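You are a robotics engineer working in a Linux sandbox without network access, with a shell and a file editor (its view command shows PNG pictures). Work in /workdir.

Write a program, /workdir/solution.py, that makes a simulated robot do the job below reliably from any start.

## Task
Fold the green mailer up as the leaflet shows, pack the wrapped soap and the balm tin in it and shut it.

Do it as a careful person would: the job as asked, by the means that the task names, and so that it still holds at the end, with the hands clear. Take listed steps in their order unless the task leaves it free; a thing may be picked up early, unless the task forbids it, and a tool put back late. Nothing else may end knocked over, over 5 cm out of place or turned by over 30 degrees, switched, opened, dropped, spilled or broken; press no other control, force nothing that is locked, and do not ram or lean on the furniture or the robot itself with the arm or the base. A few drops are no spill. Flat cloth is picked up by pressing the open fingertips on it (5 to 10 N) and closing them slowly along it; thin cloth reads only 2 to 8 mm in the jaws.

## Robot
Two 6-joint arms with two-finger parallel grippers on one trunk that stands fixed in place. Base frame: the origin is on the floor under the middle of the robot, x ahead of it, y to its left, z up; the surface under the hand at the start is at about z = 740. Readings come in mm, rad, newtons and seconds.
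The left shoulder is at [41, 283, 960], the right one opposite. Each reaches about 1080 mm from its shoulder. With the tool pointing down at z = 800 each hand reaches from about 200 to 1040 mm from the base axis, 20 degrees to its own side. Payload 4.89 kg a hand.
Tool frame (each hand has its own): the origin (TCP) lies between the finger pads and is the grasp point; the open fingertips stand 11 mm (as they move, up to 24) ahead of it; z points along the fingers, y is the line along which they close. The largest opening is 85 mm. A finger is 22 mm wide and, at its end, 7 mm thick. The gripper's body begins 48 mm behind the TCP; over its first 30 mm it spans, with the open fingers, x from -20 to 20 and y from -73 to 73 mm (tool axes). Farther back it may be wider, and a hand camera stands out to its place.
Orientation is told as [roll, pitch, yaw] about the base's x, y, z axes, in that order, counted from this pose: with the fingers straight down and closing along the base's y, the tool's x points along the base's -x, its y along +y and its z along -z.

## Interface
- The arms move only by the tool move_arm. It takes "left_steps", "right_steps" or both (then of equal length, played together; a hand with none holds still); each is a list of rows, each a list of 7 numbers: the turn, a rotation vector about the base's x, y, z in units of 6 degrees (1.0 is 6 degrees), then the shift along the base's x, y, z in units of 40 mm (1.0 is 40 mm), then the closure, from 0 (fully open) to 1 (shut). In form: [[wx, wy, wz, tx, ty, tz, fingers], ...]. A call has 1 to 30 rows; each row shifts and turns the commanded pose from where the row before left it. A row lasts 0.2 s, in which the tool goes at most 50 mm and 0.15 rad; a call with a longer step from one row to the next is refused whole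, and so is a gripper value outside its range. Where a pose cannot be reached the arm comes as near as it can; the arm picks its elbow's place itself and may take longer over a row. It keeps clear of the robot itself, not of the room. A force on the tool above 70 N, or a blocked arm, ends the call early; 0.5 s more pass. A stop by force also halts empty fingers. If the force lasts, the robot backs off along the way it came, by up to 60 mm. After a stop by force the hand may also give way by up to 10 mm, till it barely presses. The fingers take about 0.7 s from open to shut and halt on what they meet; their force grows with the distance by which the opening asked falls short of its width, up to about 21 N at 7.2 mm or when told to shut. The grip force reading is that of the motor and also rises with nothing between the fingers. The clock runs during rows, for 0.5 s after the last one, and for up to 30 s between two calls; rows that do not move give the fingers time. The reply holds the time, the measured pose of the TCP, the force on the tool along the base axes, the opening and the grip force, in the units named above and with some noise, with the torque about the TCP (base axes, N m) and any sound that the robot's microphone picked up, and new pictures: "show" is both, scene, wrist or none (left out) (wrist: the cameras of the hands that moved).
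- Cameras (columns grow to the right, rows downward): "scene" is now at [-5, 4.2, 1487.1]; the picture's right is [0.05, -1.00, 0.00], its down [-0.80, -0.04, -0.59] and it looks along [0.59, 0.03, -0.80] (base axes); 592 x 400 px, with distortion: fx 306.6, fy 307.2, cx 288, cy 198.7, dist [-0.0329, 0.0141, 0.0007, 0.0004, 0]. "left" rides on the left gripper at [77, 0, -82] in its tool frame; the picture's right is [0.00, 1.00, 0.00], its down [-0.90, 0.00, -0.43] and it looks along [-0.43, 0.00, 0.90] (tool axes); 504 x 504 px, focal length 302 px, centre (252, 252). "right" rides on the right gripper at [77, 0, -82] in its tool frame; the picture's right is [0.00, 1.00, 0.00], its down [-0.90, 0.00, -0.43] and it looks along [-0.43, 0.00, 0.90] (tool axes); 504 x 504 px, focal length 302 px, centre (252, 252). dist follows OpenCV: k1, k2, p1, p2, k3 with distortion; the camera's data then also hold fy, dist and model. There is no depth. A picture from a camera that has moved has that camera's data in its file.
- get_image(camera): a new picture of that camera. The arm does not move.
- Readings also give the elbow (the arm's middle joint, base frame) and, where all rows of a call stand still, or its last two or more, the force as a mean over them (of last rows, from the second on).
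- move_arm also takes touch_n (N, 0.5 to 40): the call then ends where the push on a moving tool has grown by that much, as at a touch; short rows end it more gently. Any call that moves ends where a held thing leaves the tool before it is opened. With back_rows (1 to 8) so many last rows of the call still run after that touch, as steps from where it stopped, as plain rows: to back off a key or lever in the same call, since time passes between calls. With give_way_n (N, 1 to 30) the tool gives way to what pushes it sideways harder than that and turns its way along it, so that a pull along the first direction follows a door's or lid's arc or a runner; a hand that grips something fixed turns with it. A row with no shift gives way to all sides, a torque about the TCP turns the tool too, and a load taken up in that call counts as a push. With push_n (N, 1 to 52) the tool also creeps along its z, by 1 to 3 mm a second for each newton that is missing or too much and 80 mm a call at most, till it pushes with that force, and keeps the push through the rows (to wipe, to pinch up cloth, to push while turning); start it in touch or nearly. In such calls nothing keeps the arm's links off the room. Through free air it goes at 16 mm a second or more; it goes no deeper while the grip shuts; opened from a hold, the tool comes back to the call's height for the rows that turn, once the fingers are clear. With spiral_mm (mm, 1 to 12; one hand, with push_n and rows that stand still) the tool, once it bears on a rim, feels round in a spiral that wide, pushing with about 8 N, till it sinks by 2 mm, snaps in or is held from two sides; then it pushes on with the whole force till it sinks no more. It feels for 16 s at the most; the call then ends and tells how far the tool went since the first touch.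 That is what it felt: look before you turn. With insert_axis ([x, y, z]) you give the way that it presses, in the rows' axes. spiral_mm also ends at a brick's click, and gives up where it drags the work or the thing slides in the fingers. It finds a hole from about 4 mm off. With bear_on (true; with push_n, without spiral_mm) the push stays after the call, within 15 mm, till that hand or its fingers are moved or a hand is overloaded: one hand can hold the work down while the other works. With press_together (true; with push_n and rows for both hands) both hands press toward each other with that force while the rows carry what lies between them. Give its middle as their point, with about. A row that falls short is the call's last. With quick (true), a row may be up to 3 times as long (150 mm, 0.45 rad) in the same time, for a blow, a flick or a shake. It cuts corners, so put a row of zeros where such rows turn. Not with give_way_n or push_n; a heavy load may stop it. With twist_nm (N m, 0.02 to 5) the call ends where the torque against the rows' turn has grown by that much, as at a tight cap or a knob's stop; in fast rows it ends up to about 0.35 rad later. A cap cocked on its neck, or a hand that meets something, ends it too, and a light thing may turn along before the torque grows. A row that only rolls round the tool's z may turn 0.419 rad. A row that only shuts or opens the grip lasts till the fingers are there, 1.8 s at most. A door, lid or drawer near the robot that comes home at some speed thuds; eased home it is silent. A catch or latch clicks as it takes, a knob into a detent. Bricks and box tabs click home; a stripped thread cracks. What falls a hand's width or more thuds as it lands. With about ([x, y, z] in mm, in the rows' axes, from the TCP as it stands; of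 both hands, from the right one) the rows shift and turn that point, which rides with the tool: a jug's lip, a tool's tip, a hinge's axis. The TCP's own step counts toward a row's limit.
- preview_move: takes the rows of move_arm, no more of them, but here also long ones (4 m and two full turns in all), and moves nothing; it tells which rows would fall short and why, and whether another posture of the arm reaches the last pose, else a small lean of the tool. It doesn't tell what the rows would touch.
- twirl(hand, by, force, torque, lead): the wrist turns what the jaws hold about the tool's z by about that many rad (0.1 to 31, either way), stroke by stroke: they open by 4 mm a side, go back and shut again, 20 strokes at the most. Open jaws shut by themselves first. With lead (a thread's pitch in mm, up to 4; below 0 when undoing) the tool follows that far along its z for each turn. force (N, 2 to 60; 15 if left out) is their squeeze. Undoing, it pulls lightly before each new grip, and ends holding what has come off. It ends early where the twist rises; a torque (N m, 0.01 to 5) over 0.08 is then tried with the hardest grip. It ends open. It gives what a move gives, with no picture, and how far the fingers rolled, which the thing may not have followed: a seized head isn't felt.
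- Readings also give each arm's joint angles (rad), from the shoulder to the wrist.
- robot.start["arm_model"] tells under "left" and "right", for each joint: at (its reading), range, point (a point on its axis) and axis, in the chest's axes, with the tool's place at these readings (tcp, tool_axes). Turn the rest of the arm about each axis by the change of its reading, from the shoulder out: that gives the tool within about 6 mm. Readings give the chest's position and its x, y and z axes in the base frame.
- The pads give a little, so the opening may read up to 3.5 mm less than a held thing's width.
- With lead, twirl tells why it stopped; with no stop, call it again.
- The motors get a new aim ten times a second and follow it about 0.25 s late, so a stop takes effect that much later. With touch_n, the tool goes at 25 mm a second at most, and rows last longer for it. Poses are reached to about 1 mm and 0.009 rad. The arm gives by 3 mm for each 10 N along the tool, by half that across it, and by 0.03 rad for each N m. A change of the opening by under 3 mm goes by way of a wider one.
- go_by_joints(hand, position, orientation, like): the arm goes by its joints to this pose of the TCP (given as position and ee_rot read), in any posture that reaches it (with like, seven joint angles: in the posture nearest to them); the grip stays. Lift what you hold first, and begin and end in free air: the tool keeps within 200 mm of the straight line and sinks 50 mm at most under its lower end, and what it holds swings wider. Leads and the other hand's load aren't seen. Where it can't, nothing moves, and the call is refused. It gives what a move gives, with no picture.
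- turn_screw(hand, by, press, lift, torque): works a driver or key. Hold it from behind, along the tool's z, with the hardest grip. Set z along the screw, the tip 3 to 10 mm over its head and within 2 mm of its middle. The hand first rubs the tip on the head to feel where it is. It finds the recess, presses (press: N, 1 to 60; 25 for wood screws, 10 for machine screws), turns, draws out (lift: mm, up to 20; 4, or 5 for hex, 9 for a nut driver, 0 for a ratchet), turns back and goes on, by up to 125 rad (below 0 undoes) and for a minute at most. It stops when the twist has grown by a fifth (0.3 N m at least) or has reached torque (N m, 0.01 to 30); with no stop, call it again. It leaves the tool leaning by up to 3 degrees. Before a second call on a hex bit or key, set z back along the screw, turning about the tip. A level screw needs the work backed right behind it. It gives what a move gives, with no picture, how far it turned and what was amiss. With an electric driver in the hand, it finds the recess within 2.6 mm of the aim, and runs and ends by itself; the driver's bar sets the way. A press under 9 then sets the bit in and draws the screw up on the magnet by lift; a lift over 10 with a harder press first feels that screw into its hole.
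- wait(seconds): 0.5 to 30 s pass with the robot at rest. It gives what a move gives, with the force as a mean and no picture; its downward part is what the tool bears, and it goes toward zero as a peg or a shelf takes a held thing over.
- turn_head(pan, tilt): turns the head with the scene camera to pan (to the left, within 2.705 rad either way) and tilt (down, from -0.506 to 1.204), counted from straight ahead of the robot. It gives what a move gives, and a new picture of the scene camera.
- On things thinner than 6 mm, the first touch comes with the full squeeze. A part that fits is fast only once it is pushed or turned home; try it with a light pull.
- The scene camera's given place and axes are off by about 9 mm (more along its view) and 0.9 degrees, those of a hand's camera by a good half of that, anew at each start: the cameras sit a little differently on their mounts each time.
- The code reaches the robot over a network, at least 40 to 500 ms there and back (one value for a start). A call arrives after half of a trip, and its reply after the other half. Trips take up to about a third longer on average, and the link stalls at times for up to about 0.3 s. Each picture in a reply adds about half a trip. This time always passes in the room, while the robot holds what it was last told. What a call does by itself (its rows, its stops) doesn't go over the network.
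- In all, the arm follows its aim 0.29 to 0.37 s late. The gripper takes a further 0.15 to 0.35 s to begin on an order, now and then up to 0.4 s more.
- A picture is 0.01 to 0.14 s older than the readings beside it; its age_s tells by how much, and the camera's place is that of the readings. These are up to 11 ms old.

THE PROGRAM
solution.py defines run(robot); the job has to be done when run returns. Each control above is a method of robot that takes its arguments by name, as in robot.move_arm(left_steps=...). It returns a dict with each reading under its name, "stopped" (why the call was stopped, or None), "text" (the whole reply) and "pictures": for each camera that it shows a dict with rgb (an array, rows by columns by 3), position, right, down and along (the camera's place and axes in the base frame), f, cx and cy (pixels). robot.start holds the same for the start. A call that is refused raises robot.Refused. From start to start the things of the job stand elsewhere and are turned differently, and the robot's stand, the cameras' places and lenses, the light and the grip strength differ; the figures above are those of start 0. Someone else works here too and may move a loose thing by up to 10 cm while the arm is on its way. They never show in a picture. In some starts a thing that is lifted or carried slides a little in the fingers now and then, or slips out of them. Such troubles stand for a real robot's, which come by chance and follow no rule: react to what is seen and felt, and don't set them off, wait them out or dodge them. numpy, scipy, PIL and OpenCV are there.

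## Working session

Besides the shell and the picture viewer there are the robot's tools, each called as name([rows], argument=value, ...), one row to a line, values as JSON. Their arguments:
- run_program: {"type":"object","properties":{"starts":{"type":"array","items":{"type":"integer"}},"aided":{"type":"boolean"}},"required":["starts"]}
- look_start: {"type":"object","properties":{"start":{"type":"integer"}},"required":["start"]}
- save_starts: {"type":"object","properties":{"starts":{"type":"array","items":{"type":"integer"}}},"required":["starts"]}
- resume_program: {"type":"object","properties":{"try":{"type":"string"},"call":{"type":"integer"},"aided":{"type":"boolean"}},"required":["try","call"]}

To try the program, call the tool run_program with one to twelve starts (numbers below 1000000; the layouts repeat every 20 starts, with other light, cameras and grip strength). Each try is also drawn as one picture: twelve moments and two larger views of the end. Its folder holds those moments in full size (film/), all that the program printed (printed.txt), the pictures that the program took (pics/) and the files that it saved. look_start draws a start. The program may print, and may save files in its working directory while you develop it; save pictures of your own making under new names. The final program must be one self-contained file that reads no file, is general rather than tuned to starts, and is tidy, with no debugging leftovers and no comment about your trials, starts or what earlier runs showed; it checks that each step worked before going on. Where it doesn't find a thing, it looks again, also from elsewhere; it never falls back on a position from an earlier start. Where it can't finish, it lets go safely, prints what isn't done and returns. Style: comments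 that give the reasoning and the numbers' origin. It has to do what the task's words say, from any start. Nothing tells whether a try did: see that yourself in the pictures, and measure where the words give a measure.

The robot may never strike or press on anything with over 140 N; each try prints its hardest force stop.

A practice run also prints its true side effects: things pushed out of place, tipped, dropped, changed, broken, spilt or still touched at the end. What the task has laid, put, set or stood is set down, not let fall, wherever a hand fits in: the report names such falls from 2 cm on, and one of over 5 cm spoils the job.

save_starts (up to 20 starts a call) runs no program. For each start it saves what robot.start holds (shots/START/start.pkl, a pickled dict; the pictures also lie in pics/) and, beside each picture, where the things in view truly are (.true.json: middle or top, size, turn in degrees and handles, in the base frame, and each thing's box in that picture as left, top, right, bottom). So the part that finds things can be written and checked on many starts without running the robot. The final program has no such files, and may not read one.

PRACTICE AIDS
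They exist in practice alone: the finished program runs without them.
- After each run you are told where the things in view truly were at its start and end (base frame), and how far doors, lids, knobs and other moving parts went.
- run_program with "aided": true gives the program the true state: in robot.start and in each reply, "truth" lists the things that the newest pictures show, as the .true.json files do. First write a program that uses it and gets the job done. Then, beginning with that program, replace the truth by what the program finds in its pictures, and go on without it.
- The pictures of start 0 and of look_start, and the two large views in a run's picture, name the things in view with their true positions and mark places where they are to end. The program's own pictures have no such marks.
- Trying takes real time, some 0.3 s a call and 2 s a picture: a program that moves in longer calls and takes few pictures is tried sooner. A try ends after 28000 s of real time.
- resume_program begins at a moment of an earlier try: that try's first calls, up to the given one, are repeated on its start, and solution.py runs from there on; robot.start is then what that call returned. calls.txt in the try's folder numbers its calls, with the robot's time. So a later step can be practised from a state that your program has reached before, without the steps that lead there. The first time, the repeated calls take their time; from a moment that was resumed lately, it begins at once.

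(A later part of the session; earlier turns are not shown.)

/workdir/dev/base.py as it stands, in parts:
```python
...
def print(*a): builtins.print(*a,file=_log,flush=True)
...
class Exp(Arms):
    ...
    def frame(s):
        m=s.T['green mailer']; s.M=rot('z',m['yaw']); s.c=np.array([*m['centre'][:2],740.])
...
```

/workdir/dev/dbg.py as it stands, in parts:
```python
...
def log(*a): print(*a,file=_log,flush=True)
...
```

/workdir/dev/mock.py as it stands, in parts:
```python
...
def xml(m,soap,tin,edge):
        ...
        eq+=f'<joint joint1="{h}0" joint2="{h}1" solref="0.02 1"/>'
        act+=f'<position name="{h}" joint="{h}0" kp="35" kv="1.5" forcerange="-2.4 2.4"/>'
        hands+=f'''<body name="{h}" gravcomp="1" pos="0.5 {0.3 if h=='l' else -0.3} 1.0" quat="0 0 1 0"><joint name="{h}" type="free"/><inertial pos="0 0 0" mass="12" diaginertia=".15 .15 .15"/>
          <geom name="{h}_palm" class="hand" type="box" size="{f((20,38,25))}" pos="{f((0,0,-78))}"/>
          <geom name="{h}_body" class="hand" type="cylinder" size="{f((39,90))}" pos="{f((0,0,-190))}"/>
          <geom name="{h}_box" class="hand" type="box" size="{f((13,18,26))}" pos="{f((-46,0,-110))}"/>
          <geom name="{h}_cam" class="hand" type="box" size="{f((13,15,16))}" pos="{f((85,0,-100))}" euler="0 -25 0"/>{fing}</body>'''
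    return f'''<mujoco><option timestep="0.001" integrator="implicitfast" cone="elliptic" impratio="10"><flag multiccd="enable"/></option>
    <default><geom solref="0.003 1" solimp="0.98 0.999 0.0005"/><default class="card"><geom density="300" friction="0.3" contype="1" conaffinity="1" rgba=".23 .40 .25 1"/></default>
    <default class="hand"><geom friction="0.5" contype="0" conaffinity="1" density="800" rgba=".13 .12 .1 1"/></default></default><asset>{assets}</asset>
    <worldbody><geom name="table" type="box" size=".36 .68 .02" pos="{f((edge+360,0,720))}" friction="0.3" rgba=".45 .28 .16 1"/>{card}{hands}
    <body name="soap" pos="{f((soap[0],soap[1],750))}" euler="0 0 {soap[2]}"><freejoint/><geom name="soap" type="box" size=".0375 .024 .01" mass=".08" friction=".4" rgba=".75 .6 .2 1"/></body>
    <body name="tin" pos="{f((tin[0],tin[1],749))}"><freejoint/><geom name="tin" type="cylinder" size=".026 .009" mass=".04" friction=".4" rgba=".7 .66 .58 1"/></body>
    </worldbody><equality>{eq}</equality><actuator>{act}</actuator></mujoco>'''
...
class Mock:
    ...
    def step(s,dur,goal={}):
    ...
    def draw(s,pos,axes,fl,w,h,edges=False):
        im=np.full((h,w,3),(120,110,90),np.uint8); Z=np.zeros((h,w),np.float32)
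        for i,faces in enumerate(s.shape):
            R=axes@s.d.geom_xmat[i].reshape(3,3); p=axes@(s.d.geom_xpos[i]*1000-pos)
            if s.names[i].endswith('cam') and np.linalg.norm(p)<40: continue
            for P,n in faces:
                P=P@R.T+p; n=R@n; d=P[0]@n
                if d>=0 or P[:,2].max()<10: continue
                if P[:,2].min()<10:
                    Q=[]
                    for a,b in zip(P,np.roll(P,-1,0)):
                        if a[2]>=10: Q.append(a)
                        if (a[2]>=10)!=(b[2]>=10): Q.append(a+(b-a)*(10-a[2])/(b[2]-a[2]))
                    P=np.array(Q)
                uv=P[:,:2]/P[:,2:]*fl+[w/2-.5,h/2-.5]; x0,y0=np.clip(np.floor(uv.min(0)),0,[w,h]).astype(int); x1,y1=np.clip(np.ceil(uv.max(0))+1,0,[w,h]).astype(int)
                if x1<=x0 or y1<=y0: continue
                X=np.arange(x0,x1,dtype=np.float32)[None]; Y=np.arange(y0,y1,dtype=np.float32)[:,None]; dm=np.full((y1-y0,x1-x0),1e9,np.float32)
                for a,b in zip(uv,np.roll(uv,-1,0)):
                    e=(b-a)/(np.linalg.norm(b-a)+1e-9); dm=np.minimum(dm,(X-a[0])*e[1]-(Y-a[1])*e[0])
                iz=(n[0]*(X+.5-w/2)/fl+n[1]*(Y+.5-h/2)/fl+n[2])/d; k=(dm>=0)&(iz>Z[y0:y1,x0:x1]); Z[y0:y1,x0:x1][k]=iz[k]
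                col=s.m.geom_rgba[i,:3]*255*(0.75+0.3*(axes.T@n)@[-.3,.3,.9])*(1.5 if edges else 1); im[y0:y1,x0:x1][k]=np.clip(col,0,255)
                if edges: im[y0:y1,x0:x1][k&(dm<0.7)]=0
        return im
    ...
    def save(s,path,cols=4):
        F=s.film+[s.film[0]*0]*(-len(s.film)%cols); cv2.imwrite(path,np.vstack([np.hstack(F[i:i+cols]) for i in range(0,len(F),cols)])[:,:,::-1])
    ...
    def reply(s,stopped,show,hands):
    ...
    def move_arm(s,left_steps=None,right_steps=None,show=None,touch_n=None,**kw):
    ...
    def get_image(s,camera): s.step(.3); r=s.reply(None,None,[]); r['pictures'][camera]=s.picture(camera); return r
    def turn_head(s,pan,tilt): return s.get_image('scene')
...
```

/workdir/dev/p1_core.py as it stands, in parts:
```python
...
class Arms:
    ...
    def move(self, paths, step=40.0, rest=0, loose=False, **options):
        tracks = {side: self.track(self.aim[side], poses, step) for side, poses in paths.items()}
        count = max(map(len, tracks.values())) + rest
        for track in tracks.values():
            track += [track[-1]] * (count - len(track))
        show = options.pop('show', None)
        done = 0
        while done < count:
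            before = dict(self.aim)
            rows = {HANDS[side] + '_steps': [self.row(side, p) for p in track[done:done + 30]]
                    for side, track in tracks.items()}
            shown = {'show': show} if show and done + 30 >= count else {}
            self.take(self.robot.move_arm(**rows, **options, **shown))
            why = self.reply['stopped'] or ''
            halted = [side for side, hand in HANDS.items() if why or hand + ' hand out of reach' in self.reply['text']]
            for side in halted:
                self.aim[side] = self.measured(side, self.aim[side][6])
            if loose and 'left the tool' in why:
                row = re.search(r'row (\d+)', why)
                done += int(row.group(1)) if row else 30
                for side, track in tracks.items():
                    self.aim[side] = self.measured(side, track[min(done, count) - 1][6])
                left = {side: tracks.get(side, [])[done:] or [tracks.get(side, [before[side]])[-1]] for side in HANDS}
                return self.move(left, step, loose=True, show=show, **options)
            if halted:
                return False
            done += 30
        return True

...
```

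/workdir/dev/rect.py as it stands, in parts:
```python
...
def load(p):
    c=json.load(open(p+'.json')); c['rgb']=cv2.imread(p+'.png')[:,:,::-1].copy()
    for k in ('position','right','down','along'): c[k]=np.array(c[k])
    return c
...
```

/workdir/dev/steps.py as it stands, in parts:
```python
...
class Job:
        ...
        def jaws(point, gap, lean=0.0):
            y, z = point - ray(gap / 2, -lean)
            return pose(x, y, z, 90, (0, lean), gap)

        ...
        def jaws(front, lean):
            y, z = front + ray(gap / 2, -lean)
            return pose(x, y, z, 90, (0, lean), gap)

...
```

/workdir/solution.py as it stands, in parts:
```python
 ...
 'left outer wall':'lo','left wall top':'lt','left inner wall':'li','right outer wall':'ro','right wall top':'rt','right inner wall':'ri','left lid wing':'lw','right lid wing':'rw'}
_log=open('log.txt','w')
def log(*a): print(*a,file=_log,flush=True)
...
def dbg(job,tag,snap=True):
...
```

View /tmp/a.png

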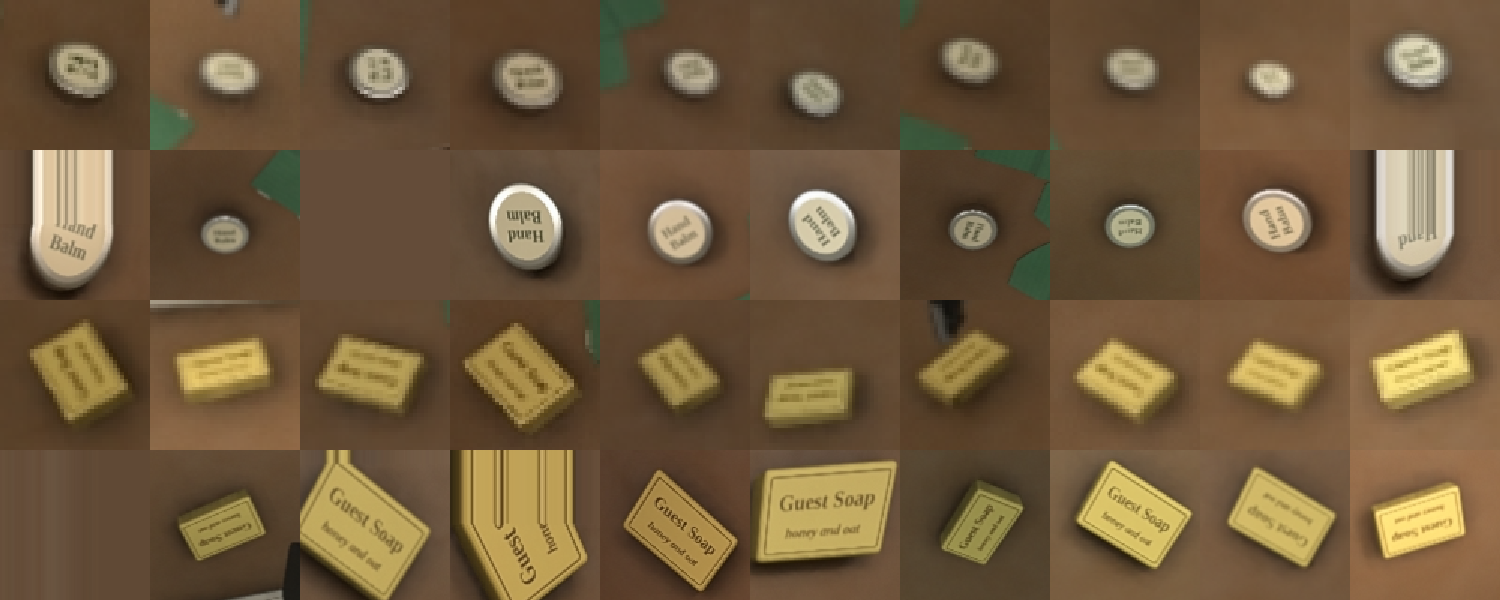

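```bash
cd /workdir; mkdir -p dev/src; cat > dev/src/a_geometry.py <<'EOF'
"""Fold the green mailer, pack the soap and the balm tin in it and shut it.

One hand holds the card while the other folds.  The blank is first turned so that its lid points
away from the robot; all later moves are written in the mailer's own frame: origin under the middle
of its floor, x toward its right side wall, y toward its lid, z up.  Lengths are in mm, angles in
degrees and forces in N.

A crease keeps only about 0.6 of what it is bent beyond its first 9 degrees, so a panel that is to
stand at 90 degrees is bent to 160 or 170 and held there for a moment.
"""
import re

import cv2
import numpy as np
from scipy.ndimage import map_coordinates
from scipy.optimize import least_squares
from scipy.spatial.transform import Rotation

LEFT, RIGHT = -1, 1                       # also the sign of x on that side of the mailer
HANDS = {LEFT: 'left', RIGHT: 'right'}
DOWN = np.diag([-1.0, 1.0, -1.0])         # the tool's axes with the fingers straight down
TABLE = 740.0                             # nominal height; a touch gives the true one
CARD = 1.5                                # thickness


class Failed(Exception):
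    """A step that could not be done."""


# ---------------------------------------------------------------- poses of a hand

def sin(degrees):
    return np.sin(np.radians(degrees))


def cos(degrees):
    return np.cos(np.radians(degrees))


def ray(length, degrees):
    return length * np.array([cos(degrees), sin(degrees)])


def wrapped(degrees, period=360.0):
    return (degrees + period / 2) % period - period / 2


def rotation(vector):
    """The matrix of a rotation vector in degrees."""
    return cv2.Rodrigues(np.radians(np.asarray(vector, float)))[0]


def pose(x, y, z, turn=0.0, lean=(0.0, 0.0), gap=0.0):
    """A hand's pose, as numbers that can be added and interpolated.

    x, y, z is the point midway between the ends of the fingertips.  At turn 0 the hand's camera is
    on the near side (the robot's, the mailer's front) and the jaws close sideways; at 90 the camera
    is on the right.  lean tips the wrist toward +x and +y, and gap is the opening of the jaws.
    """
    return np.array([x, y, z, turn, lean[0], lean[1], gap], float)


def raised(p, by):
    return p + pose(0, 0, by)


def with_gap(p, gap):
    return np.r_[p[:6], gap]


def mirrored(p, side):
    """A pose written for the mailer's right side, on the given side."""
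    return p * [side, 1, 1, side, side, 1, 1]


def tool_axes(p):
    return rotation((-p[5], p[4], 0)) @ rotation((0, 0, p[3])) @ DOWN


def finger_reach(gap):
    """How far the fingertips stand ahead of the TCP: they swing on 57 mm links, from 24 mm to 11."""
    swing = np.arcsin(gap / 114.3 - 0.1028)
    return 24.0 + 57.15 * (np.cos(swing) - 0.9947)


def tcp(p):
    return p[:3] - tool_axes(p)[:, 2] * finger_reach(p[6])


# Corners of the shut fingers in tool axes: the 22 x 14 mm end, and the links that widen 7 mm above it.
FINGERTIP = np.array([[x, y, 0] for x in (-11, 11) for y in (-7, 7)]
                     + [[x, y, -7] for x in (-8, 8) for y in (-13.5, 13.5)], float)


def touching(point, normal, turn=0.0, lean=(0.0, 0.0)):
    """The pose in which the shut fingers touch a panel, given a point of its mid-plane."""
    normal = np.asarray(normal, float)
    axes = tool_axes(pose(0, 0, 0, turn + 90.0, lean))
    standoff = CARD / 2 - np.min(FINGERTIP @ axes.T @ normal)
    return pose(*(point + normal * standoff), turn, lean)


class Frame:
    """Where the mailer lies.  With yaw -90 its lid points straight away from the robot."""

    def __init__(self, x, y, z, yaw):
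        self.origin = np.array([x, y, z], float)
        self.yaw = wrapped(yaw + 90.0) - 90.0
        self.axes = rotation((0, 0, yaw))

    def to_base(self, points):
        return np.asarray(points, float) @ self.axes.T + self.origin

    def from_base(self, points):
        return (np.asarray(points, float) - self.origin) @ self.axes

    def pose_to_base(self, p):
        return np.r_[self.to_base(p[:3]), p[3] + self.yaw + 90.0, self.axes[:2, :2] @ p[4:6], p[6]]

    def pose_from_base(self, p):
        return np.r_[self.from_base(p[:3]), p[3] - self.yaw - 90.0, p[4:6] @ self.axes[:2, :2], p[6]]


# ---------------------------------------------------------------- the mailer's shape

class Panel:
    """One panel of the flat blank.  The outline's first two corners are the ends of its crease."""

    def __init__(self, parent, outline, flip=(1, 1)):
        self.parent = parent
        self.corners = np.c_[np.multiply(outline, flip), np.zeros(len(outline))]
        middle = self.corners.mean(0)
        self.rim, self.along, self.outward = [], [], []      # a point every 7 mm of the outline
        for a, b in zip(self.corners, np.roll(self.corners, -1, 0)):
            length = np.linalg.norm(b - a)
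            along = (b - a) / length
            outward = np.cross(along, (0, 0, 1))
            outward *= np.sign(outward @ (a - middle))
            count = max(1, int(length / 7))
            self.rim += [a + (b - a) * (k + 0.5) / count for k in range(count)]
            self.along += [along] * count
            self.outward += [outward] * count
        self.rim, self.along, self.outward = map(np.array, (self.rim, self.along, self.outward))
        self.axis = np.cross((0, 0, 1), self.outward[0])     # a positive fold lifts the panel


def blank():
    """The panels by name, parents first, as measured in pictures of the flat blank."""
    panels = {
        'floor': Panel(None, [(-90.7, -56), (90.7, -56), (90.7, 56), (-90.7, 56)]),
        'front': Panel('floor', [(-88.4, -56), (88.4, -56), (88.4, -119), (-88.4, -119)]),
        'back': Panel('floor', [(-88.4, 56), (88.4, 56), (88.4, 120.2), (-88.4, 120.2)]),
        'lid': Panel('back', [(-82.5, 120.2), (82.5, 120.2), (82.5, 229.5), (-82.5, 229.5)]),
        'flap': Panel('lid', [(-78, 229.5), (78, 229.5), (78, 270), (72, 283), (59, 288.5),
                              (-59, 288.5), (-72, 283), (-78, 270)])}
    ear = [(88.4, 118.5), (88.4, 58.3), (136, 58.3), (140, 62.3), (140, 104), (115, 117.8)]
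    outer = [(90.7, -57), (90.7, 57), (154.7, 57), (154.7, -57)]
    ridge = [(154.7, -54.2), (154.7, 54.2), (159.7, 54.2), (159.7, -54.2)]
    inner = [(159.7, -54.2), (159.7, 54.2), (221.7, 51), (221.7, -51)]
    wing = [(82.5, 225), (82.5, 122), (92, 123), (103, 128), (120, 142), (139, 168), (139, 205)]
    for side, name in HANDS.items():
        panels[name + ' front ear'] = Panel('front', ear, (side, -1))
        panels[name + ' back ear'] = Panel('back', ear, (side, 1))
        panels[name + ' outer wall'] = Panel('floor', outer, (side, 1))
        panels[name + ' ridge'] = Panel(name + ' outer wall', ridge, (side, 1))
        panels[name + ' inner wall'] = Panel(name + ' ridge', inner, (side, 1))
        panels[name + ' wing'] = Panel('lid', wing, (side, 1))
    return panels


PANELS = blank()
HUB = np.array([0.0, 55.0, 0.0])          # the flat blank fits in a circle round this point
SWEEP = 245.0                             # that circle's radius


def placed(frame, folds):
    """For each panel, the matrix and shift that take its flat outline to the base frame."""
    places = {'floor': (frame.axes, frame.origin + (0, 0, CARD / 2))}
    for name, panel in PANELS.items():
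        if panel.parent:
            axes, shift = places[panel.parent]
            bent = axes @ rotation(panel.axis * folds.get(name, 0.0))
            places[name] = bent, shift + (axes - bent) @ panel.corners[0]
    return places


class Thing:
    """A thing to be packed; tint is the colour of its top in the terms of Picture.tone."""

    def __init__(self, name, length, width, height, tint):
        self.name, self.length, self.width, self.height, self.tint = name, length, width, height, tint
        self.round = length == width

    def rim(self):
        """Points on the outline of its top, and the outward direction at each."""
        if self.round:
            outward = ray(1, np.arange(0, 360, 15)).T
            return outward * self.width / 2, outward
        spots = [(s * 0.5, t, s, 0) for s in (-1, 1) for t in np.linspace(-0.36, 0.36, 5)]
        spots += [(t, s * 0.5, 0, s) for s in (-1, 1) for t in np.linspace(-0.4, 0.4, 7)]
        spots = np.array(spots)
        return spots[:, :2] * (self.length, self.width), spots[:, 2:]


SOAP = Thing('wrapped soap', 75.0, 48.0, 20.0, (0.14, 0.23))
TIN = Thing('balm tin', 52.0, 52.0, 18.0, (0.22, -0.17))


EOF
cat > dev/src/b_vision.py <<'EOF'
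# ---------------------------------------------------------------- seeing

class Picture:
    """A camera's picture, sorted into card and table.

    mount is how the camera sits off its given place: a shift and a rotation vector in its own axes.
    """

    def __init__(self, camera, data, mount):
        self.camera, self.data, self.mount = camera, data, mount
        self.position = np.asarray(data['position'], float)
        self.axes = np.array([data['right'], data['down'], data['along']], float)
        rgb = cv2.GaussianBlur(np.asarray(data['rgb'], np.float32), (0, 0), 0.7)
        self.greenness = rgb[..., 1] - rgb[..., 0]
        # tone holds log green/red, log green/blue and log green, each less the table's own, which takes
        # out the camera's colour cast and exposure.  The first is 0.68 on card and 0.2 on grey things.
        red, green, blue = np.moveaxis(np.log(rgb + 4.0), 2, 0)
        self.tone = np.dstack([green - red, green - blue, green])
        brown = (self.tone[..., 0] < -0.17) & (self.tone[..., 1] > 0.2) & (rgb[..., 0] > 50)
        self.tone -= np.median(self.tone[brown], 0) if brown.mean() > 0.03 else np.float32((-0.29, 0.37, 4.4))
        self.card = (self.tone[..., 0] > 0.44) & (self.tone[..., 2] > -1.3)
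        self.table = (self.tone[..., 0] < 0.13) & (np.abs(self.tone[..., 1]) < 0.16) & (self.tone[..., 2] > -0.9)

    def project(self, points, mount=None):
        """Column and row of points in the base frame."""
        mount = self.mount if mount is None else mount
        local = ((points - self.position) @ self.axes.T - mount[:3]) @ rotation(mount[3:])
        depth = np.maximum(local[..., 2], 5.0)
        x, y = local[..., 0] / depth, local[..., 1] / depth
        k1, k2, p1, p2, k3 = self.data.get('dist', np.zeros(5))
        r2 = np.minimum(x * x + y * y, 4.0)
        radial = 1 + r2 * (k1 + r2 * (k2 + r2 * k3))
        column = (x * radial + 2 * p1 * x * y + p2 * (r2 + 2 * x * x)) * self.data['f'] + self.data['cx']
        row = (y * radial + p1 * (r2 + 2 * y * y) + 2 * p2 * x * y) * self.data.get('fy', self.data['f'])
        return np.stack([column, row + self.data['cy']], -1) - 0.5      # cx, cy count from the picture's corner

    def from_above(self, layer, xs, ys, z):
        """A layer of the picture on the level grid xs by ys at height z."""
        grid = np.stack(np.meshgrid(xs, ys, [z], indexing='ij'), -1)[:, :, 0]
        return cv2.remap(np.float32(layer), np.float32(self.project(grid)), None, cv2.INTER_LINEAR)

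    def silhouette(self, places):
        mask = np.zeros(self.card.shape, np.uint8)
        for name, (axes, shift) in places.items():
            corners = self.project(PANELS[name].corners @ axes.T + shift)
            cv2.fillPoly(mask, [np.int32(np.round(corners * 8))], 1, shift=3)
        return mask


def sample(layer, pixels, order=0):
    return map_coordinates(np.float32(layer), [pixels[..., 1], pixels[..., 0]], order=order)


def rim_points(places, eye):
    """The outlines' points on the faces toward the eye (cut edges are brown), and their directions."""
    points, along, outward = [], [], []
    for name, (axes, shift) in places.items():
        panel = PANELS[name]
        face = np.sign((eye - shift) @ axes[:, 2]) * CARD / 2
        points.append(panel.rim @ axes.T + shift + face * axes[:, 2])
        along.append(panel.along @ axes.T)
        outward.append(panel.outward @ axes.T)
    return np.vstack(points), np.vstack(along), np.vstack(outward)


def match_edges(picture, places, reach):
    """Look across the expected silhouette, up to reach pixels, for where card gives way to table.

    Card that ends at anything else is only hidden by it.  Gives which rim points were matched, the
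    pixels found and the directions in which they were sought.
    """
    points, along, outward = rim_points(places, picture.position)
    pixels = picture.project(points)
    tangent, spread = picture.project(points + along) - pixels, picture.project(points + outward) - pixels
    normal = tangent[:, ::-1] * (1, -1) / (np.linalg.norm(tangent, axis=1, keepdims=True) + 1e-9)
    normal *= np.sign(np.sum(normal * spread, 1, keepdims=True))
    mask = picture.silhouette(places)
    open_edge = sample(mask, pixels + 3 * normal) + sample(mask, pixels + 7 * normal) == 0
    offsets = np.arange(-reach - 5, reach + 6)
    line = pixels[:, None] + offsets[:, None] * normal[:, None]
    card, table, green = (np.lib.stride_tricks.sliding_window_view(sample(layer, line, order), 11, 1)
                          for layer, order in ((picture.card, 0), (picture.table, 0), (picture.greenness, 1)))
    inside, outside = green[..., 1:3].mean(2), green[..., 8:10].mean(2)
    share = (green[..., 3:8] - outside[..., None]) / np.maximum(inside - outside, 1.0)[..., None]
    fine = share.sum(2) - 2.5                                # the edge's place within the window
    valid = card[..., :3].all(2) & table[..., 8:].all(2) & (np.abs(fine) < 0.75)
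    distance = np.where(valid, offsets[5:-5] + fine, np.inf)
    distance = distance[np.arange(len(pixels)), np.abs(distance).argmin(1)]
    found = np.flatnonzero(open_edge & np.isfinite(distance))
    return found, pixels[found] + distance[found, None] * normal[found], normal[found]


def fit(pictures, frame, folds, calibrate=False):
    """Fit the mailer's place and the angles of its bent creases to its silhouette.

    With calibrate the cameras' mounts are fitted too, in place.  Gives the frame, the folds and how
    many rim points lie within 1.5 pixels of an edge.
    """
    names = list(folds)
    mounts = {p.camera: p.mount for p in pictures} if calibrate else {}
    guess = np.r_[frame.origin[:2], frame.yaw, [folds[n] for n in names], np.zeros(6 * len(mounts))]
    # How far each is expected to be off; the mounts' 5 mm and 0.5 degrees are the robot's data.
    slack = np.r_[6.0, 6.0, 3.0, [4.0] * len(names), ([5.0] * 3 + [0.5] * 3) * len(mounts)]

    def unpack(values):
        fitted = dict(zip(mounts, values[3 + len(names):].reshape(-1, 6)))
        return Frame(*values[:2], frame.origin[2], values[2]), dict(zip(names, values[3:])), fitted

    def misses(values):
        where, bent, fitted = unpack(values)
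        places = placed(where, bent)
        parts = []
        for picture, (found, pixels, normal) in zip(pictures, matches):
            expected = picture.project(rim_points(places, picture.position)[0][found], fitted.get(picture.camera))
            parts.append(np.sum((expected - pixels) * normal, 1))
        return np.concatenate(parts)

    def costs(values):
        miss = misses(values)                                # Cauchy's loss, so that false edges count little
        return np.r_[np.sign(miss) * scale * np.sqrt(np.log1p((miss / scale) ** 2)), (values - guess) / slack]

    values = guess
    for reach, scale in ((22, 6.0), (12, 3.0), (6, 1.2), (3, 0.7)):
        matches = [match_edges(p, placed(*unpack(values)[:2]), reach) for p in pictures]
        values = least_squares(costs, values, x_scale=slack, max_nfev=12, ftol=1e-4).x
        for camera, mount in unpack(values)[2].items():
            mounts[camera][:] = mount
    return *unpack(values)[:2], int(np.sum(np.abs(misses(values)) < 1.5))


# The part of the room in which things are sought, on a 4 mm grid: all that the hands can reach.
XS, YS = np.arange(160.0, 1100.0, 4.0), np.arange(-800.0, 800.0, 4.0)


def find_blank(picture, z):
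    """The flat blank's frame, or None: the green patch that its outline, turned about its middle, covers best."""
    def drawn(frame):
        mask = np.zeros((len(XS), len(YS)), np.uint8)
        for panel in PANELS.values():
            cells = (frame.to_base(panel.corners)[:, 1::-1] - (YS[0], XS[0])) / 4.0
            cv2.fillPoly(mask, [np.int32(np.round(cells))], 1)
        return mask > 0

    def middle(mask):
        rows, columns = np.nonzero(mask)
        return np.array([XS[rows].mean(), YS[columns].mean(), 0.0])

    green = np.uint8(picture.from_above(picture.card, XS, YS, z) > 0.5)
    count, labels = cv2.connectedComponents(cv2.morphologyEx(green, cv2.MORPH_CLOSE, np.ones((3, 3), np.uint8)))
    if count < 2:
        return None
    patch = labels == 1 + np.bincount(labels.ravel())[1:].argmax()
    offset, seen = middle(drawn(Frame(600, 0, 0, 0))) - (600, 0, 0), middle(patch)
    frames = [Frame(*(seen - rotation((0, 0, yaw)) @ offset)[:2], z, yaw) for yaw in range(0, 360, 3)]
    overlap = [np.sum(mask & patch) / np.sum(mask | patch) for mask in map(drawn, frames)]
    return fit([picture], frames[np.argmax(overlap)], {})[0] if max(overlap) > 0.78 else None


def find_table_edge(picture, z):
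    """The x of the table's front edge, which runs square to the robot, or None."""
    columns = YS[np.abs(YS) < 450]
    brown = picture.from_above(picture.table & (picture.tone[..., 0] < 0.09), XS, columns, z)
    solid = cv2.morphologyEx(np.uint8(brown > 0.5), cv2.MORPH_OPEN, np.ones((5, 15), np.uint8))
    rows = np.flatnonzero(solid.mean(1) > 0.2)
    return XS[rows[0]] if len(rows) else None


def find_leaflet(picture, z, edge):
    """Points of the table that the leaflet's stand covers: whatever is white and wider than the tin."""
    white = (picture.tone[..., 2] > 0.4) & (picture.tone[..., 1] < -0.12) & ~picture.card & ~picture.table
    white = np.uint8(picture.from_above(white, XS, YS, z) > 0.5)
    white[(XS < edge + 250) | (XS > edge + 650)] = 0
    white[:, YS < -150] = 0                                  # the right arm is white too
    _, labels, stats, _ = cv2.connectedComponentsWithStats(white)
    rows, columns = np.nonzero((stats[labels, cv2.CC_STAT_WIDTH] * 4.0 > 120) & (labels > 0))
    return np.c_[XS[rows], YS[columns]]


def find_thing(picture, thing, z, near=None, within=140.0):
    """The x, y and turn of a thing that lies on a surface at height z, or None.

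    Its top is twice as bright as table or card, so it lies where its colour is and where the
    brightness falls off all round its outline.
    """
    low, high = ((XS[0], YS[0]), (XS[-1], YS[-1])) if near is None else (near[:2] - within - 50, near[:2] + within + 50)
    cell = 2.0 if near is None else 1.0
    xs, ys = np.arange(low[0], high[0], cell), np.arange(low[1], high[1], cell)
    tone = picture.from_above(picture.tone, xs, ys, z + thing.height)
    tinted = np.linalg.norm(tone[..., :2] - thing.tint, axis=2) < 0.17
    stride = round(4 / cell)
    solid = cv2.blur(np.float32(tinted), (8 * stride + 1,) * 2)[::stride, ::stride] > 0.7
    centres = np.argwhere(solid) * 4.0 + low
    if near is not None:
        centres = centres[np.linalg.norm(centres - near[:2], axis=1) < within]
    if not len(centres):
        return None
    rim, outward = thing.rim()

    def best(centres, turns, band, enough):
        found = []
        for turn in [0.0] if thing.round else turns:
            axes = rotation((0, 0, turn))[:2, :2]
            inside, outside = (sample(tone[..., 2].T, (centres[:, None] + (rim + s * outward) @ axes.T - low) / cell, 1)
                               for s in (-band, band))
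            score = np.clip((inside - outside) / enough, -0.5, 1.0).mean(1)
            found.append((score.max(), *centres[score.argmax()], turn))
        return max(found)

    score, x, y, turn = best(centres, np.arange(0.0, 180.0, 6.0), 5.0, 0.35)
    if score < 0.72:
        return None
    around = np.mgrid[-5:5.1:0.5, -5:5.1:0.5].reshape(2, -1).T
    return np.array(best(around + (x, y), turn + np.arange(-9.0, 9.5), 2.0, 2.0)[1:])


EOF
cat > dev/vt.py <<'EOF'
import sys,os,json,pickle,time
os.chdir('/workdir')
exec(open('dev/src/a_geometry.py').read()+open('dev/src/b_vision.py').read())
np.set_printoptions(precision=1,suppress=True,linewidth=200)
def loadp(p,mount=None):
    c=json.load(open(p+'.json')); c['rgb']=cv2.imread(p+'.png')[:,:,::-1].copy()
    return Picture(p.split('_')[-1],c,np.zeros(6) if mount is None else mount)
def things(s): return {t['name']:t for t in json.load(open(f'shots/{s}/pics/000_scene.true.json'))['things']}
def overlay(p,frame,folds,flip=True):
    im=np.clip(255*(p.data['rgb']/255.)**0.7,0,255).astype(np.uint8)[:,:,::-1].copy(); pl=placed(frame,folds)
    for n,(a,t) in pl.items(): cv2.polylines(im,[np.int32(p.project(PANELS[n].corners@a.T+t)*8)],True,(255,200,200),1,cv2.LINE_AA,3)
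    for q in match_edges(p,pl,3)[1]: cv2.circle(im,tuple(np.int32(q+.5)),1,(0,0,255),-1)
    return im[::-1,::-1].copy() if flip and p.camera!='scene' else im
EOF
cat > /tmp/t1.py <<'EOF'
exec(open('/workdir/dev/vt.py').read())
for s in sorted(map(int,os.listdir('shots'))):
    t=time.time(); T=things(s); p=loadp(f'shots/{s}/pics/000_scene'); m=T['green mailer']
    f=find_blank(p,740); e=find_table_edge(p,740); L=find_leaflet(p,740,e)
    x0=max(470,e+150); out=f"{s} blank {f.origin[:2]-m['centre'][:2]} {wrapped(f.yaw-m['yaw']):.1f} edge {e} leaf {np.linalg.norm(L-(x0+55,-130),axis=1).min():.0f} ymin {L[:,1].min()}"
    for th,cam in ((SOAP,'left'),(TIN,'right')):
        tr=np.r_[T[th.name]['centre'][:2],0 if th.round else T[th.name]['yaw']]
        for q,near in ((p,None),(loadp(f'shots/{s}/pics/000_{cam}'),tr)):
            r=find_thing(q,th,740,near); out+=f" | {None if r is None else np.r_[(r-tr)[:2],wrapped((r-tr)[2],180)]}"
    print(out,f'{time.time()-t:.1f}s')
EOF
python3 /tmp/t1.py
```

```text
0 blank [-0.2 -4.1] 0.1 edge 348.0 leaf 412 ymin 184.0 | [-3. -8.  0.] | None | [-2.5 -2.5  0. ] | None 0.8s
1 blank [-4.9 -2.3] -1.1 edge 304.0 leaf 287 ymin 28.0 | [ 1.5 -8.  -1. ] | [-3.  2. -1.] | [-12.5   6.    0. ] | [-10.  -7.   0.] 0.6s
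2 blank [-1.7 -2.1] -1.0 edge 396.0 leaf 339 ymin 64.0 | [ 1.  -0.5  0. ] | [-0.5 -4.   1. ] | [-8.5 -3.   0. ] | [5.5 1.  0. ] 0.7s
3 blank [13.5  7.7] 0.5 edge 404.0 leaf 329 ymin 28.0 | [7.5 7.5 0. ] | [-3.5 -1.5  0. ] | [15.  3.  0.] | [ 1. -9.  0.] 0.7s
4 blank [-1.8 -2.1] -0.6 edge 252.0 leaf 310 ymin 108.0 | [-3.  0.  0.] | [  6. -10.   0.] | [-6. -1.  0.] | None 0.6s
5 blank [-12.9 -15.6] -0.7 edge 336.0 leaf 434 ymin 172.0 | [-18.  -18.5   1. ] | [-2.5 -8.   0. ] | [-16. -16.   0.] | [5.5 4.  0. ] 0.6s
6 blank [-7.9 -0.2] -0.4 edge 296.0 leaf 340 ymin 136.0 | [-6.  0. -1.] | None | [-12.   3.   0.] | [3. 3. 0.] 0.6s
7 blank [-12.8   9.1] 0.0 edge 336.0 leaf 483 ymin 248.0 | [-10.5  10.    0. ] | [0.  1.5 0. ] | [-19.5  12.    0. ] | [-5.  1.  0.] 0.6s
8 blank [ -0.4 -12.3] -0.3 edge 392.0 leaf 489 ymin 268.0 | [-3.5 -8.  -1. ] | [6.  5.5 0. ] | [ -4. -15.   0.] | [4. 6. 0.] 0.7s
9 blank [-7.8 -3.3] -0.2 edge 388.0 leaf 492 ymin 280.0 | [-10.  -6.   0.] | [-2.5  0.5  1. ] | [-9. -1.  0.] | [ 5.  -1.5  0. ] 0.6s
10 blank [-25.3  11.4] 0.4 edge 280.0 leaf 361 ymin 192.0 | [-29.    4.5  -1. ] | [-5.5 -6.   0. ] | [-29.5  19.    0. ] | [1.  1.5 0. ] 0.7s
11 blank [-1.8 10.5] -1.8 edge 300.0 leaf 325 ymin 112.0 | [ 7.5  2.  -3. ] | [ 6.5 -5.5 -1. ] | [-6. 19.  0.] | None 0.6s
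12 blank [7.4 6.6] 0.4 edge 448.0 leaf 436 ymin 140.0 | [ 1.5 10.   1. ] | [-3.  5.  0.] | [7. 5. 0.] | [ 0.  -1.5  0. ] 0.6s
13 blank [10.5  3.9] 0.3 edge 256.0 leaf 402 ymin 200.0 | [4.  5.5 1. ] | [ 0.5 -1.5 -1. ] | [13.5 -2.   0. ] | [ 1.  -1.5  0. ] 0.6s
14 blank [-4.  -5.6] -0.2 edge 344.0 leaf 377 ymin 128.0 | [-10.5  -6.    1. ] | [-5.5  4.5  1. ] | [-3. -6.  0.] | [-4.   5.5  0. ] 0.6s
15 blank [-20.9 -10.1] -0.5 edge 332.0 leaf 396 ymin 188.0 | [-23.  -14.5  -1. ] | [-2.5  5.   1. ] | [-24.  -1.   0.] | [6. 0. 0.] 0.6s
16 blank [-6.3  0.4] -0.8 edge 344.0 leaf 374 ymin 184.0 | [-5.5 -4.   0. ] | [-5.5  4.   0. ] | [-18.   9.   0.] | [-6.  5.  0.] 0.6s
17 blank [-9.5 12.5] -0.3 edge 340.0 leaf 478 ymin 248.0 | [-10.5  12.5   0. ] | [-2. -6.  0.] | [-17.   15.5   0. ] | [-4.   6.5  0. ] 0.6s
18 blank [7.9 1.4] 0.5 edge 308.0 leaf 289 ymin 40.0 | [ 1.  -1.5  0. ] | [-4.5 -8.5  0. ] | [7. 6. 0.] | None 0.6s
19 blank [14.9  8.3] 0.2 edge 264.0 leaf 352 ymin 104.0 | [14.5 15.5  0. ] | [ 1.5 -2.   0. ] | [11.  6.  0.] | None 0.6s
26 blank [7.2 7.9] -1.0 edge 304.0 leaf 358 ymin 148.0 | [10. 10.  0.] | None | [-2.   7.5  0. ] | [ 9. -8.  0.] 0.5s
46 blank [-11.6   3.3] -0.5 edge 288.0 leaf 346 ymin 140.0 | [-10.    6.5  -1. ] | [ 0.5 -1.5  0. ] | [-17.    2.5   0. ] | None 0.6s
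66 blank [5.2 6.7] -0.9 edge 304.0 leaf 354 ymin 144.0 | [ 8.  9. -1.] | None | [-4.  9.  0.] | None 0.5s
86 blank [-11.9  -4.8] -0.8 edge 292.0 leaf 329 ymin 128.0 | [-8. -9. -1.] | [ 4.  -3.5  0. ] | [-17.5   7.    0. ] | [7. 8. 0.] 0.6s
106 blank [-2.  10.7] 0.0 edge 296.0 leaf 359 ymin 156.0 | [-5. 14.  1.] | [-1. -7. -1.] | [-6.  6.  0.] | None 0.6s
```

```bash
cd /workdir; python3 - <<'EOF'
s=open('dev/src/b_vision.py').read()
a=s.index("def find_table_edge"); b=s.index("def find_thing")
s=s[:a]+'''def find_table(picture, z):
    """The free table top as a mask on the grid, and the x of its front edge, which runs square to the robot.

    Gaps under 100 mm (the things, glare) are filled in; the leaflet is wider and stays out.
    """
    bare = picture.from_above(picture.table & (picture.tone[..., 0] < 0.1), XS, YS, z) > 0.5
    bare = cv2.morphologyEx(np.uint8(bare), cv2.MORPH_OPEN, np.ones((5, 15), np.uint8))
    rows = np.flatnonzero(bare[:, np.abs(YS) < 450].mean(1) > 0.2)
    if not len(rows):
        raise Failed('the table was not seen')
    top = bare | blank_patch(picture, z)
    top[:rows[0]] = 0
    top = cv2.morphologyEx(np.pad(top, 25), cv2.MORPH_CLOSE, np.ones((25, 25), np.uint8))[25:-25, 25:-25]
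    return top > 0, XS[rows[0]]


def clearance(blocked):
    """For each cell of the grid, the distance to the nearest blocked one."""
    return 4.0 * cv2.distanceTransform(np.uint8(~blocked), cv2.DIST_L2, 5)


'''+s[b:]
a=s.index("def find_blank"); b=s.index("def find_table")
s=s[:a]+'''def cell(point):
    return np.abs(XS - point[0]).argmin(), np.abs(YS - point[1]).argmin()


def drawn(frame, outlines=None):
    """The cells that the flat blank covers, or that other outlines in its frame do."""
    mask = np.zeros((len(XS), len(YS)), np.uint8)
    for corners in outlines or [panel.corners for panel in PANELS.values()]:
        cv2.fillPoly(mask, [np.int32(np.round((frame.to_base(corners)[:, 1::-1] - (YS[0], XS[0])) / 4.0))], 1)
    return mask > 0


def blank_patch(picture, z):
    """The cells of the largest green patch; the leaflet's drawings are much smaller."""
    green = np.uint8(picture.from_above(picture.card, XS, YS, z) > 0.5)
    labels = cv2.connectedComponents(cv2.morphologyEx(green, cv2.MORPH_CLOSE, np.ones((3, 3), np.uint8)))[1]
    return labels == 1 + np.bincount(labels.ravel(), minlength=2)[1:].argmax()


def find_blank(picture, z):
    """The flat blank's frame, or None: its outline is laid on the green patch's middle and turned to fit."""
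    def middle(mask):
        rows, columns = np.nonzero(mask)
        return np.array([XS[rows].mean(), YS[columns].mean(), 0.0])

    patch = blank_patch(picture, z)
    if not patch.any():
        return None
    offset, seen = middle(drawn(Frame(600, 0, 0, 0))) - (600, 0, 0), middle(patch)
    frames = [Frame(*(seen - rotation((0, 0, yaw)) @ offset)[:2], z, yaw) for yaw in range(0, 360, 3)]
    overlap = [np.sum(mask & patch) / np.sum(mask | patch) for mask in map(drawn, frames)]
    return fit([picture], frames[np.argmax(overlap)], {})[0] if max(overlap) > 0.78 else None


'''+s[b:]
s=s.replace("cell = 2.0 if near is None else 1.0","grain = 2.0 if near is None else 1.0").replace("high[0], cell), np.arange(low[1], high[1], cell)","high[0], grain), np.arange(low[1], high[1], grain)").replace("round(4 / cell)","round(4 / grain)").replace("- low) / cell, 1)","- low) / grain, 1)")
s=s.replace("for reach, scale in ((22, 6.0), (12, 3.0), (6, 1.2), (3, 0.7)):","for reach, scale in ((45, 20.0), (30, 10.0), (20, 6.0), (12, 3.0), (6, 1.2), (3, 0.7))[0 if calibrate else 2:]:")
s=s.replace('''# The part of the room in which''','''def likeliest_fold(pictures, frame, folds, name):
    """The rough angle of one crease, sought over its whole range: where silhouette and colours disagree least.

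    Each degree off the expected angle costs as much as 3 wrong pixels, which noise does not reach.
    """
    def cost(angle):
        places = placed(frame, {**folds, name: angle})
        wrong = sum(np.sum(np.where(p.silhouette(places), p.table, p.card)) for p in pictures)
        return wrong + 3.0 * abs(angle - folds[name])
    return min([folds[name], *np.arange(0.0, 121.0, 6.0)], key=cost)


# The part of the room in which''')
open('dev/src/b_vision.py','w').write(s)
EOF
cat > dev/src/c_arms.py <<'EOF'
# ---------------------------------------------------------------- moving

class Arms:
    """Moves the hands through poses in the base frame and keeps the robot's latest reply."""

    def __init__(self, robot):
        self.robot = robot
        self.reply = robot.start
        self.clicks = 0
        self.aim = {side: self.measured(side, float(np.clip(self.opening(side), 0, 85))) for side in HANDS}

    def opening(self, side):
        return self.reply[HANDS[side] + '_opening']

    def force(self, side):
        return np.array(self.reply.get(HANDS[side] + '_mean force', self.reply[HANDS[side] + '_ft_force']))

    def measured(self, side, gap):
        axes = Rotation.from_euler('xyz', self.reply[HANDS[side] + '_ee_rot']).as_matrix() @ DOWN
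        back = -axes[:, 2]
        lean = back[:2] / max(np.hypot(*back[:2]), 1e-9) * np.degrees(np.arccos(np.clip(back[2], -1, 1)))
        spin = tool_axes(pose(0, 0, 0, 0, lean)).T @ axes
        tip = self.reply[HANDS[side] + '_position'] - back * finger_reach(gap)
        return pose(*tip, -np.degrees(np.arctan2(spin[1, 0], spin[0, 0])), lean, gap)

    def take(self, reply):
        self.reply = reply
        self.clicks += str(reply.get('heard')).count('click')

    def wait(self, seconds):
        self.take(self.robot.wait(seconds=seconds))

    @staticmethod
    def track(start, poses, step):
        """One pose a row, the fingertips step apart, and within a row's limits of 50 mm and 8.6 degrees."""
        track = []
        for goal in poses:
            angle = abs(goal[3] - start[3]) + np.linalg.norm(goal[4:6] - start[4:6])
            way = max(np.linalg.norm(goal[:3] - start[:3]) / step, np.linalg.norm(tcp(goal) - tcp(start)) / 44.0)
            count = int(np.ceil(max(way, angle / 8.2, 1.0)))
            track += [start + (goal - start) * k / count for k in range(1, count + 1)]
            start = goal
        return track

    def row(self, side, goal):
        last, self.aim[side] = self.aim[side], goal
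        turn = Rotation.from_matrix(tool_axes(goal) @ tool_axes(last).T).as_rotvec(degrees=True)
        return [float(v) for v in (*turn / 6.0, *(tcp(goal) - tcp(last)) / 40.0, np.clip(1 - goal[6] / 85.0, 0, 1))]

    def play(self, paths, step, rest, **options):
        """Play the paths together.  Gives why that ended early, if it did, and the poses still to go."""
        tracks = {side: self.track(self.aim[side], poses, step) for side, poses in paths.items()}
        count = max(map(len, tracks.values())) + rest
        tracks = {side: tracks.get(side, [self.aim[side]]) for side in HANDS}
        tracks = {side: track + [track[-1]] * (count - len(track)) for side, track in tracks.items()}
        for first in range(0, count, 30):
            rows = {HANDS[side] + '_steps': [self.row(side, p) for p in tracks[side][first:first + 30]]
                    for side in paths}
            self.take(self.robot.move_arm(**rows, **options))
            why = self.reply['stopped']
            # After a stop, both hands count on from where they are; so does a hand that fell short.
            halted = [side for side, hand in HANDS.items() if why or hand + ' hand out of reach' in self.reply['text']]
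            if halted:
                row = re.search(r'row (\d+)', why or '')
                last = min(first + (int(row.group(1)) if row else 30), count) - 1
                for side in halted:
                    self.aim[side] = self.measured(side, tracks[side][last][6])
                return why or 'a pose was out of reach', {side: track[last:] for side, track in tracks.items()}
        return None, None

    def move(self, paths, step=40.0, rest=0):
        """Move along the paths at step mm a row (0.2 s), then stand still for rest rows.

        Card that slides between open jaws counts as a lost load and stops the call; the move goes on.
        """
        for _ in range(8):
            why, paths = self.play(paths, step, rest)
            if not why:
                return
            if 'left the tool' not in why and 'out of reach' not in why:
                break
            rest = 0
        raise Failed('a move was cut short: ' + why)

    def touch(self, side, goal, newtons):
        """Go slowly toward the goal; tells whether something stopped the hand on the way."""
        return bool(self.play({side: [goal]}, 4.0, 0, touch_n=newtons)[0])


EOF
cat > dev/src/d_job.py <<'EOF'
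# ---------------------------------------------------------------- the job

# Poses from which the right hand's camera looks at the mailer between its open fingers.
FRONT_VIEW = pose(60, -100, 115, 0, (10, -5), 85)
FLAP_VIEW = pose(130, 245, 110, 90, (0, 0), 85)
SIDE_VIEW = pose(185, 0, 110, 90, (10, 0), 85)
BOX_VIEW = pose(85, -60, 140, 0, (0, -33), 85)
INSIDE_VIEW = pose(10, -62, 120, 90, (0, -15), 85)

# Where the hands come low over the table while they fold: beside the side walls and behind the flap.
ELBOW_ROOM = [[(-320, -160, 0), (320, -160, 0), (320, 120, 0), (-320, 120, 0)],
              [(-120, 0, 0), (120, 0, 0), (120, 345, 0), (-120, 345, 0)]]
SHOULDERS = {LEFT: np.array([60.0, 420.0]), RIGHT: np.array([60.0, -420.0])}     # the arms' first axes


class Job:
    def __init__(self, robot):
        self.robot = robot
        self.arms = Arms(robot)
        self.mounts = {camera: np.zeros(6) for camera in ('scene', *HANDS.values())}
        self.table = TABLE
        self.box = None                   # the mailer's Frame
        self.folds = {}                   # the angle of each crease that has been bent
        self.places = {}                  # where each thing was last seen

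    # ------------------------------------------------------------ moving and looking

    def go(self, side, poses, step=40.0, rest=0):
        """Move a hand through poses in the mailer's frame.  They are mirrored for the left hand."""
        self.arms.move({side: [self.box.pose_to_base(mirrored(p, side)) for p in poses]}, step, rest)

    def at(self, side):
        """Where a hand is, in the terms of go."""
        return mirrored(self.box.pose_from_base(self.arms.measured(side, self.arms.aim[side][6])), side)

    def withdraw(self, *sides):
        """Take hands up over the leaflet's height of 265 mm and aside, out of the head camera's view of the work."""
        paths = {}
        for side in sides:
            up = self.arms.aim[side].copy()
            up[2] = max(up[2], self.table + 200)
            paths[side] = [up, pose(560, -50 - 370 * side, self.table + 300, gap=85)]
        self.arms.move(paths, rest=1)

    def picture(self, camera):
        return Picture(camera, self.robot.get_image(camera=camera)['pictures'][camera], self.mounts[camera])

    def look(self, side, view, expected=None):
        """Find the mailer anew from a view, and with it the creases that are expected at new angles."""
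        expected = expected or {}
        pictures = []
        for shift in (pose(0, 0, 0), pose(30, -15, 70)):
            self.go(side, [view + shift], rest=2)
            pictures += [self.picture(HANDS[side]), self.picture('scene')]
            folds = {**self.folds, **expected}
            for name in expected:
                folds[name] = likeliest_fold(pictures, self.box, folds, name)
            box, folds, support = fit(pictures, self.box, folds)
            if support >= 40:
                self.box, self.folds = box, folds
                return
        raise Failed('the mailer was not seen where it should be')

    def attempt(self, step, side, view, expected, least):
        """Do a folding step, up to three times, till its creases are seen to stand at least so far."""
        for _ in range(3):
            step()
            self.look(side, view, expected)
            if all(self.folds[name] >= least for name in expected):
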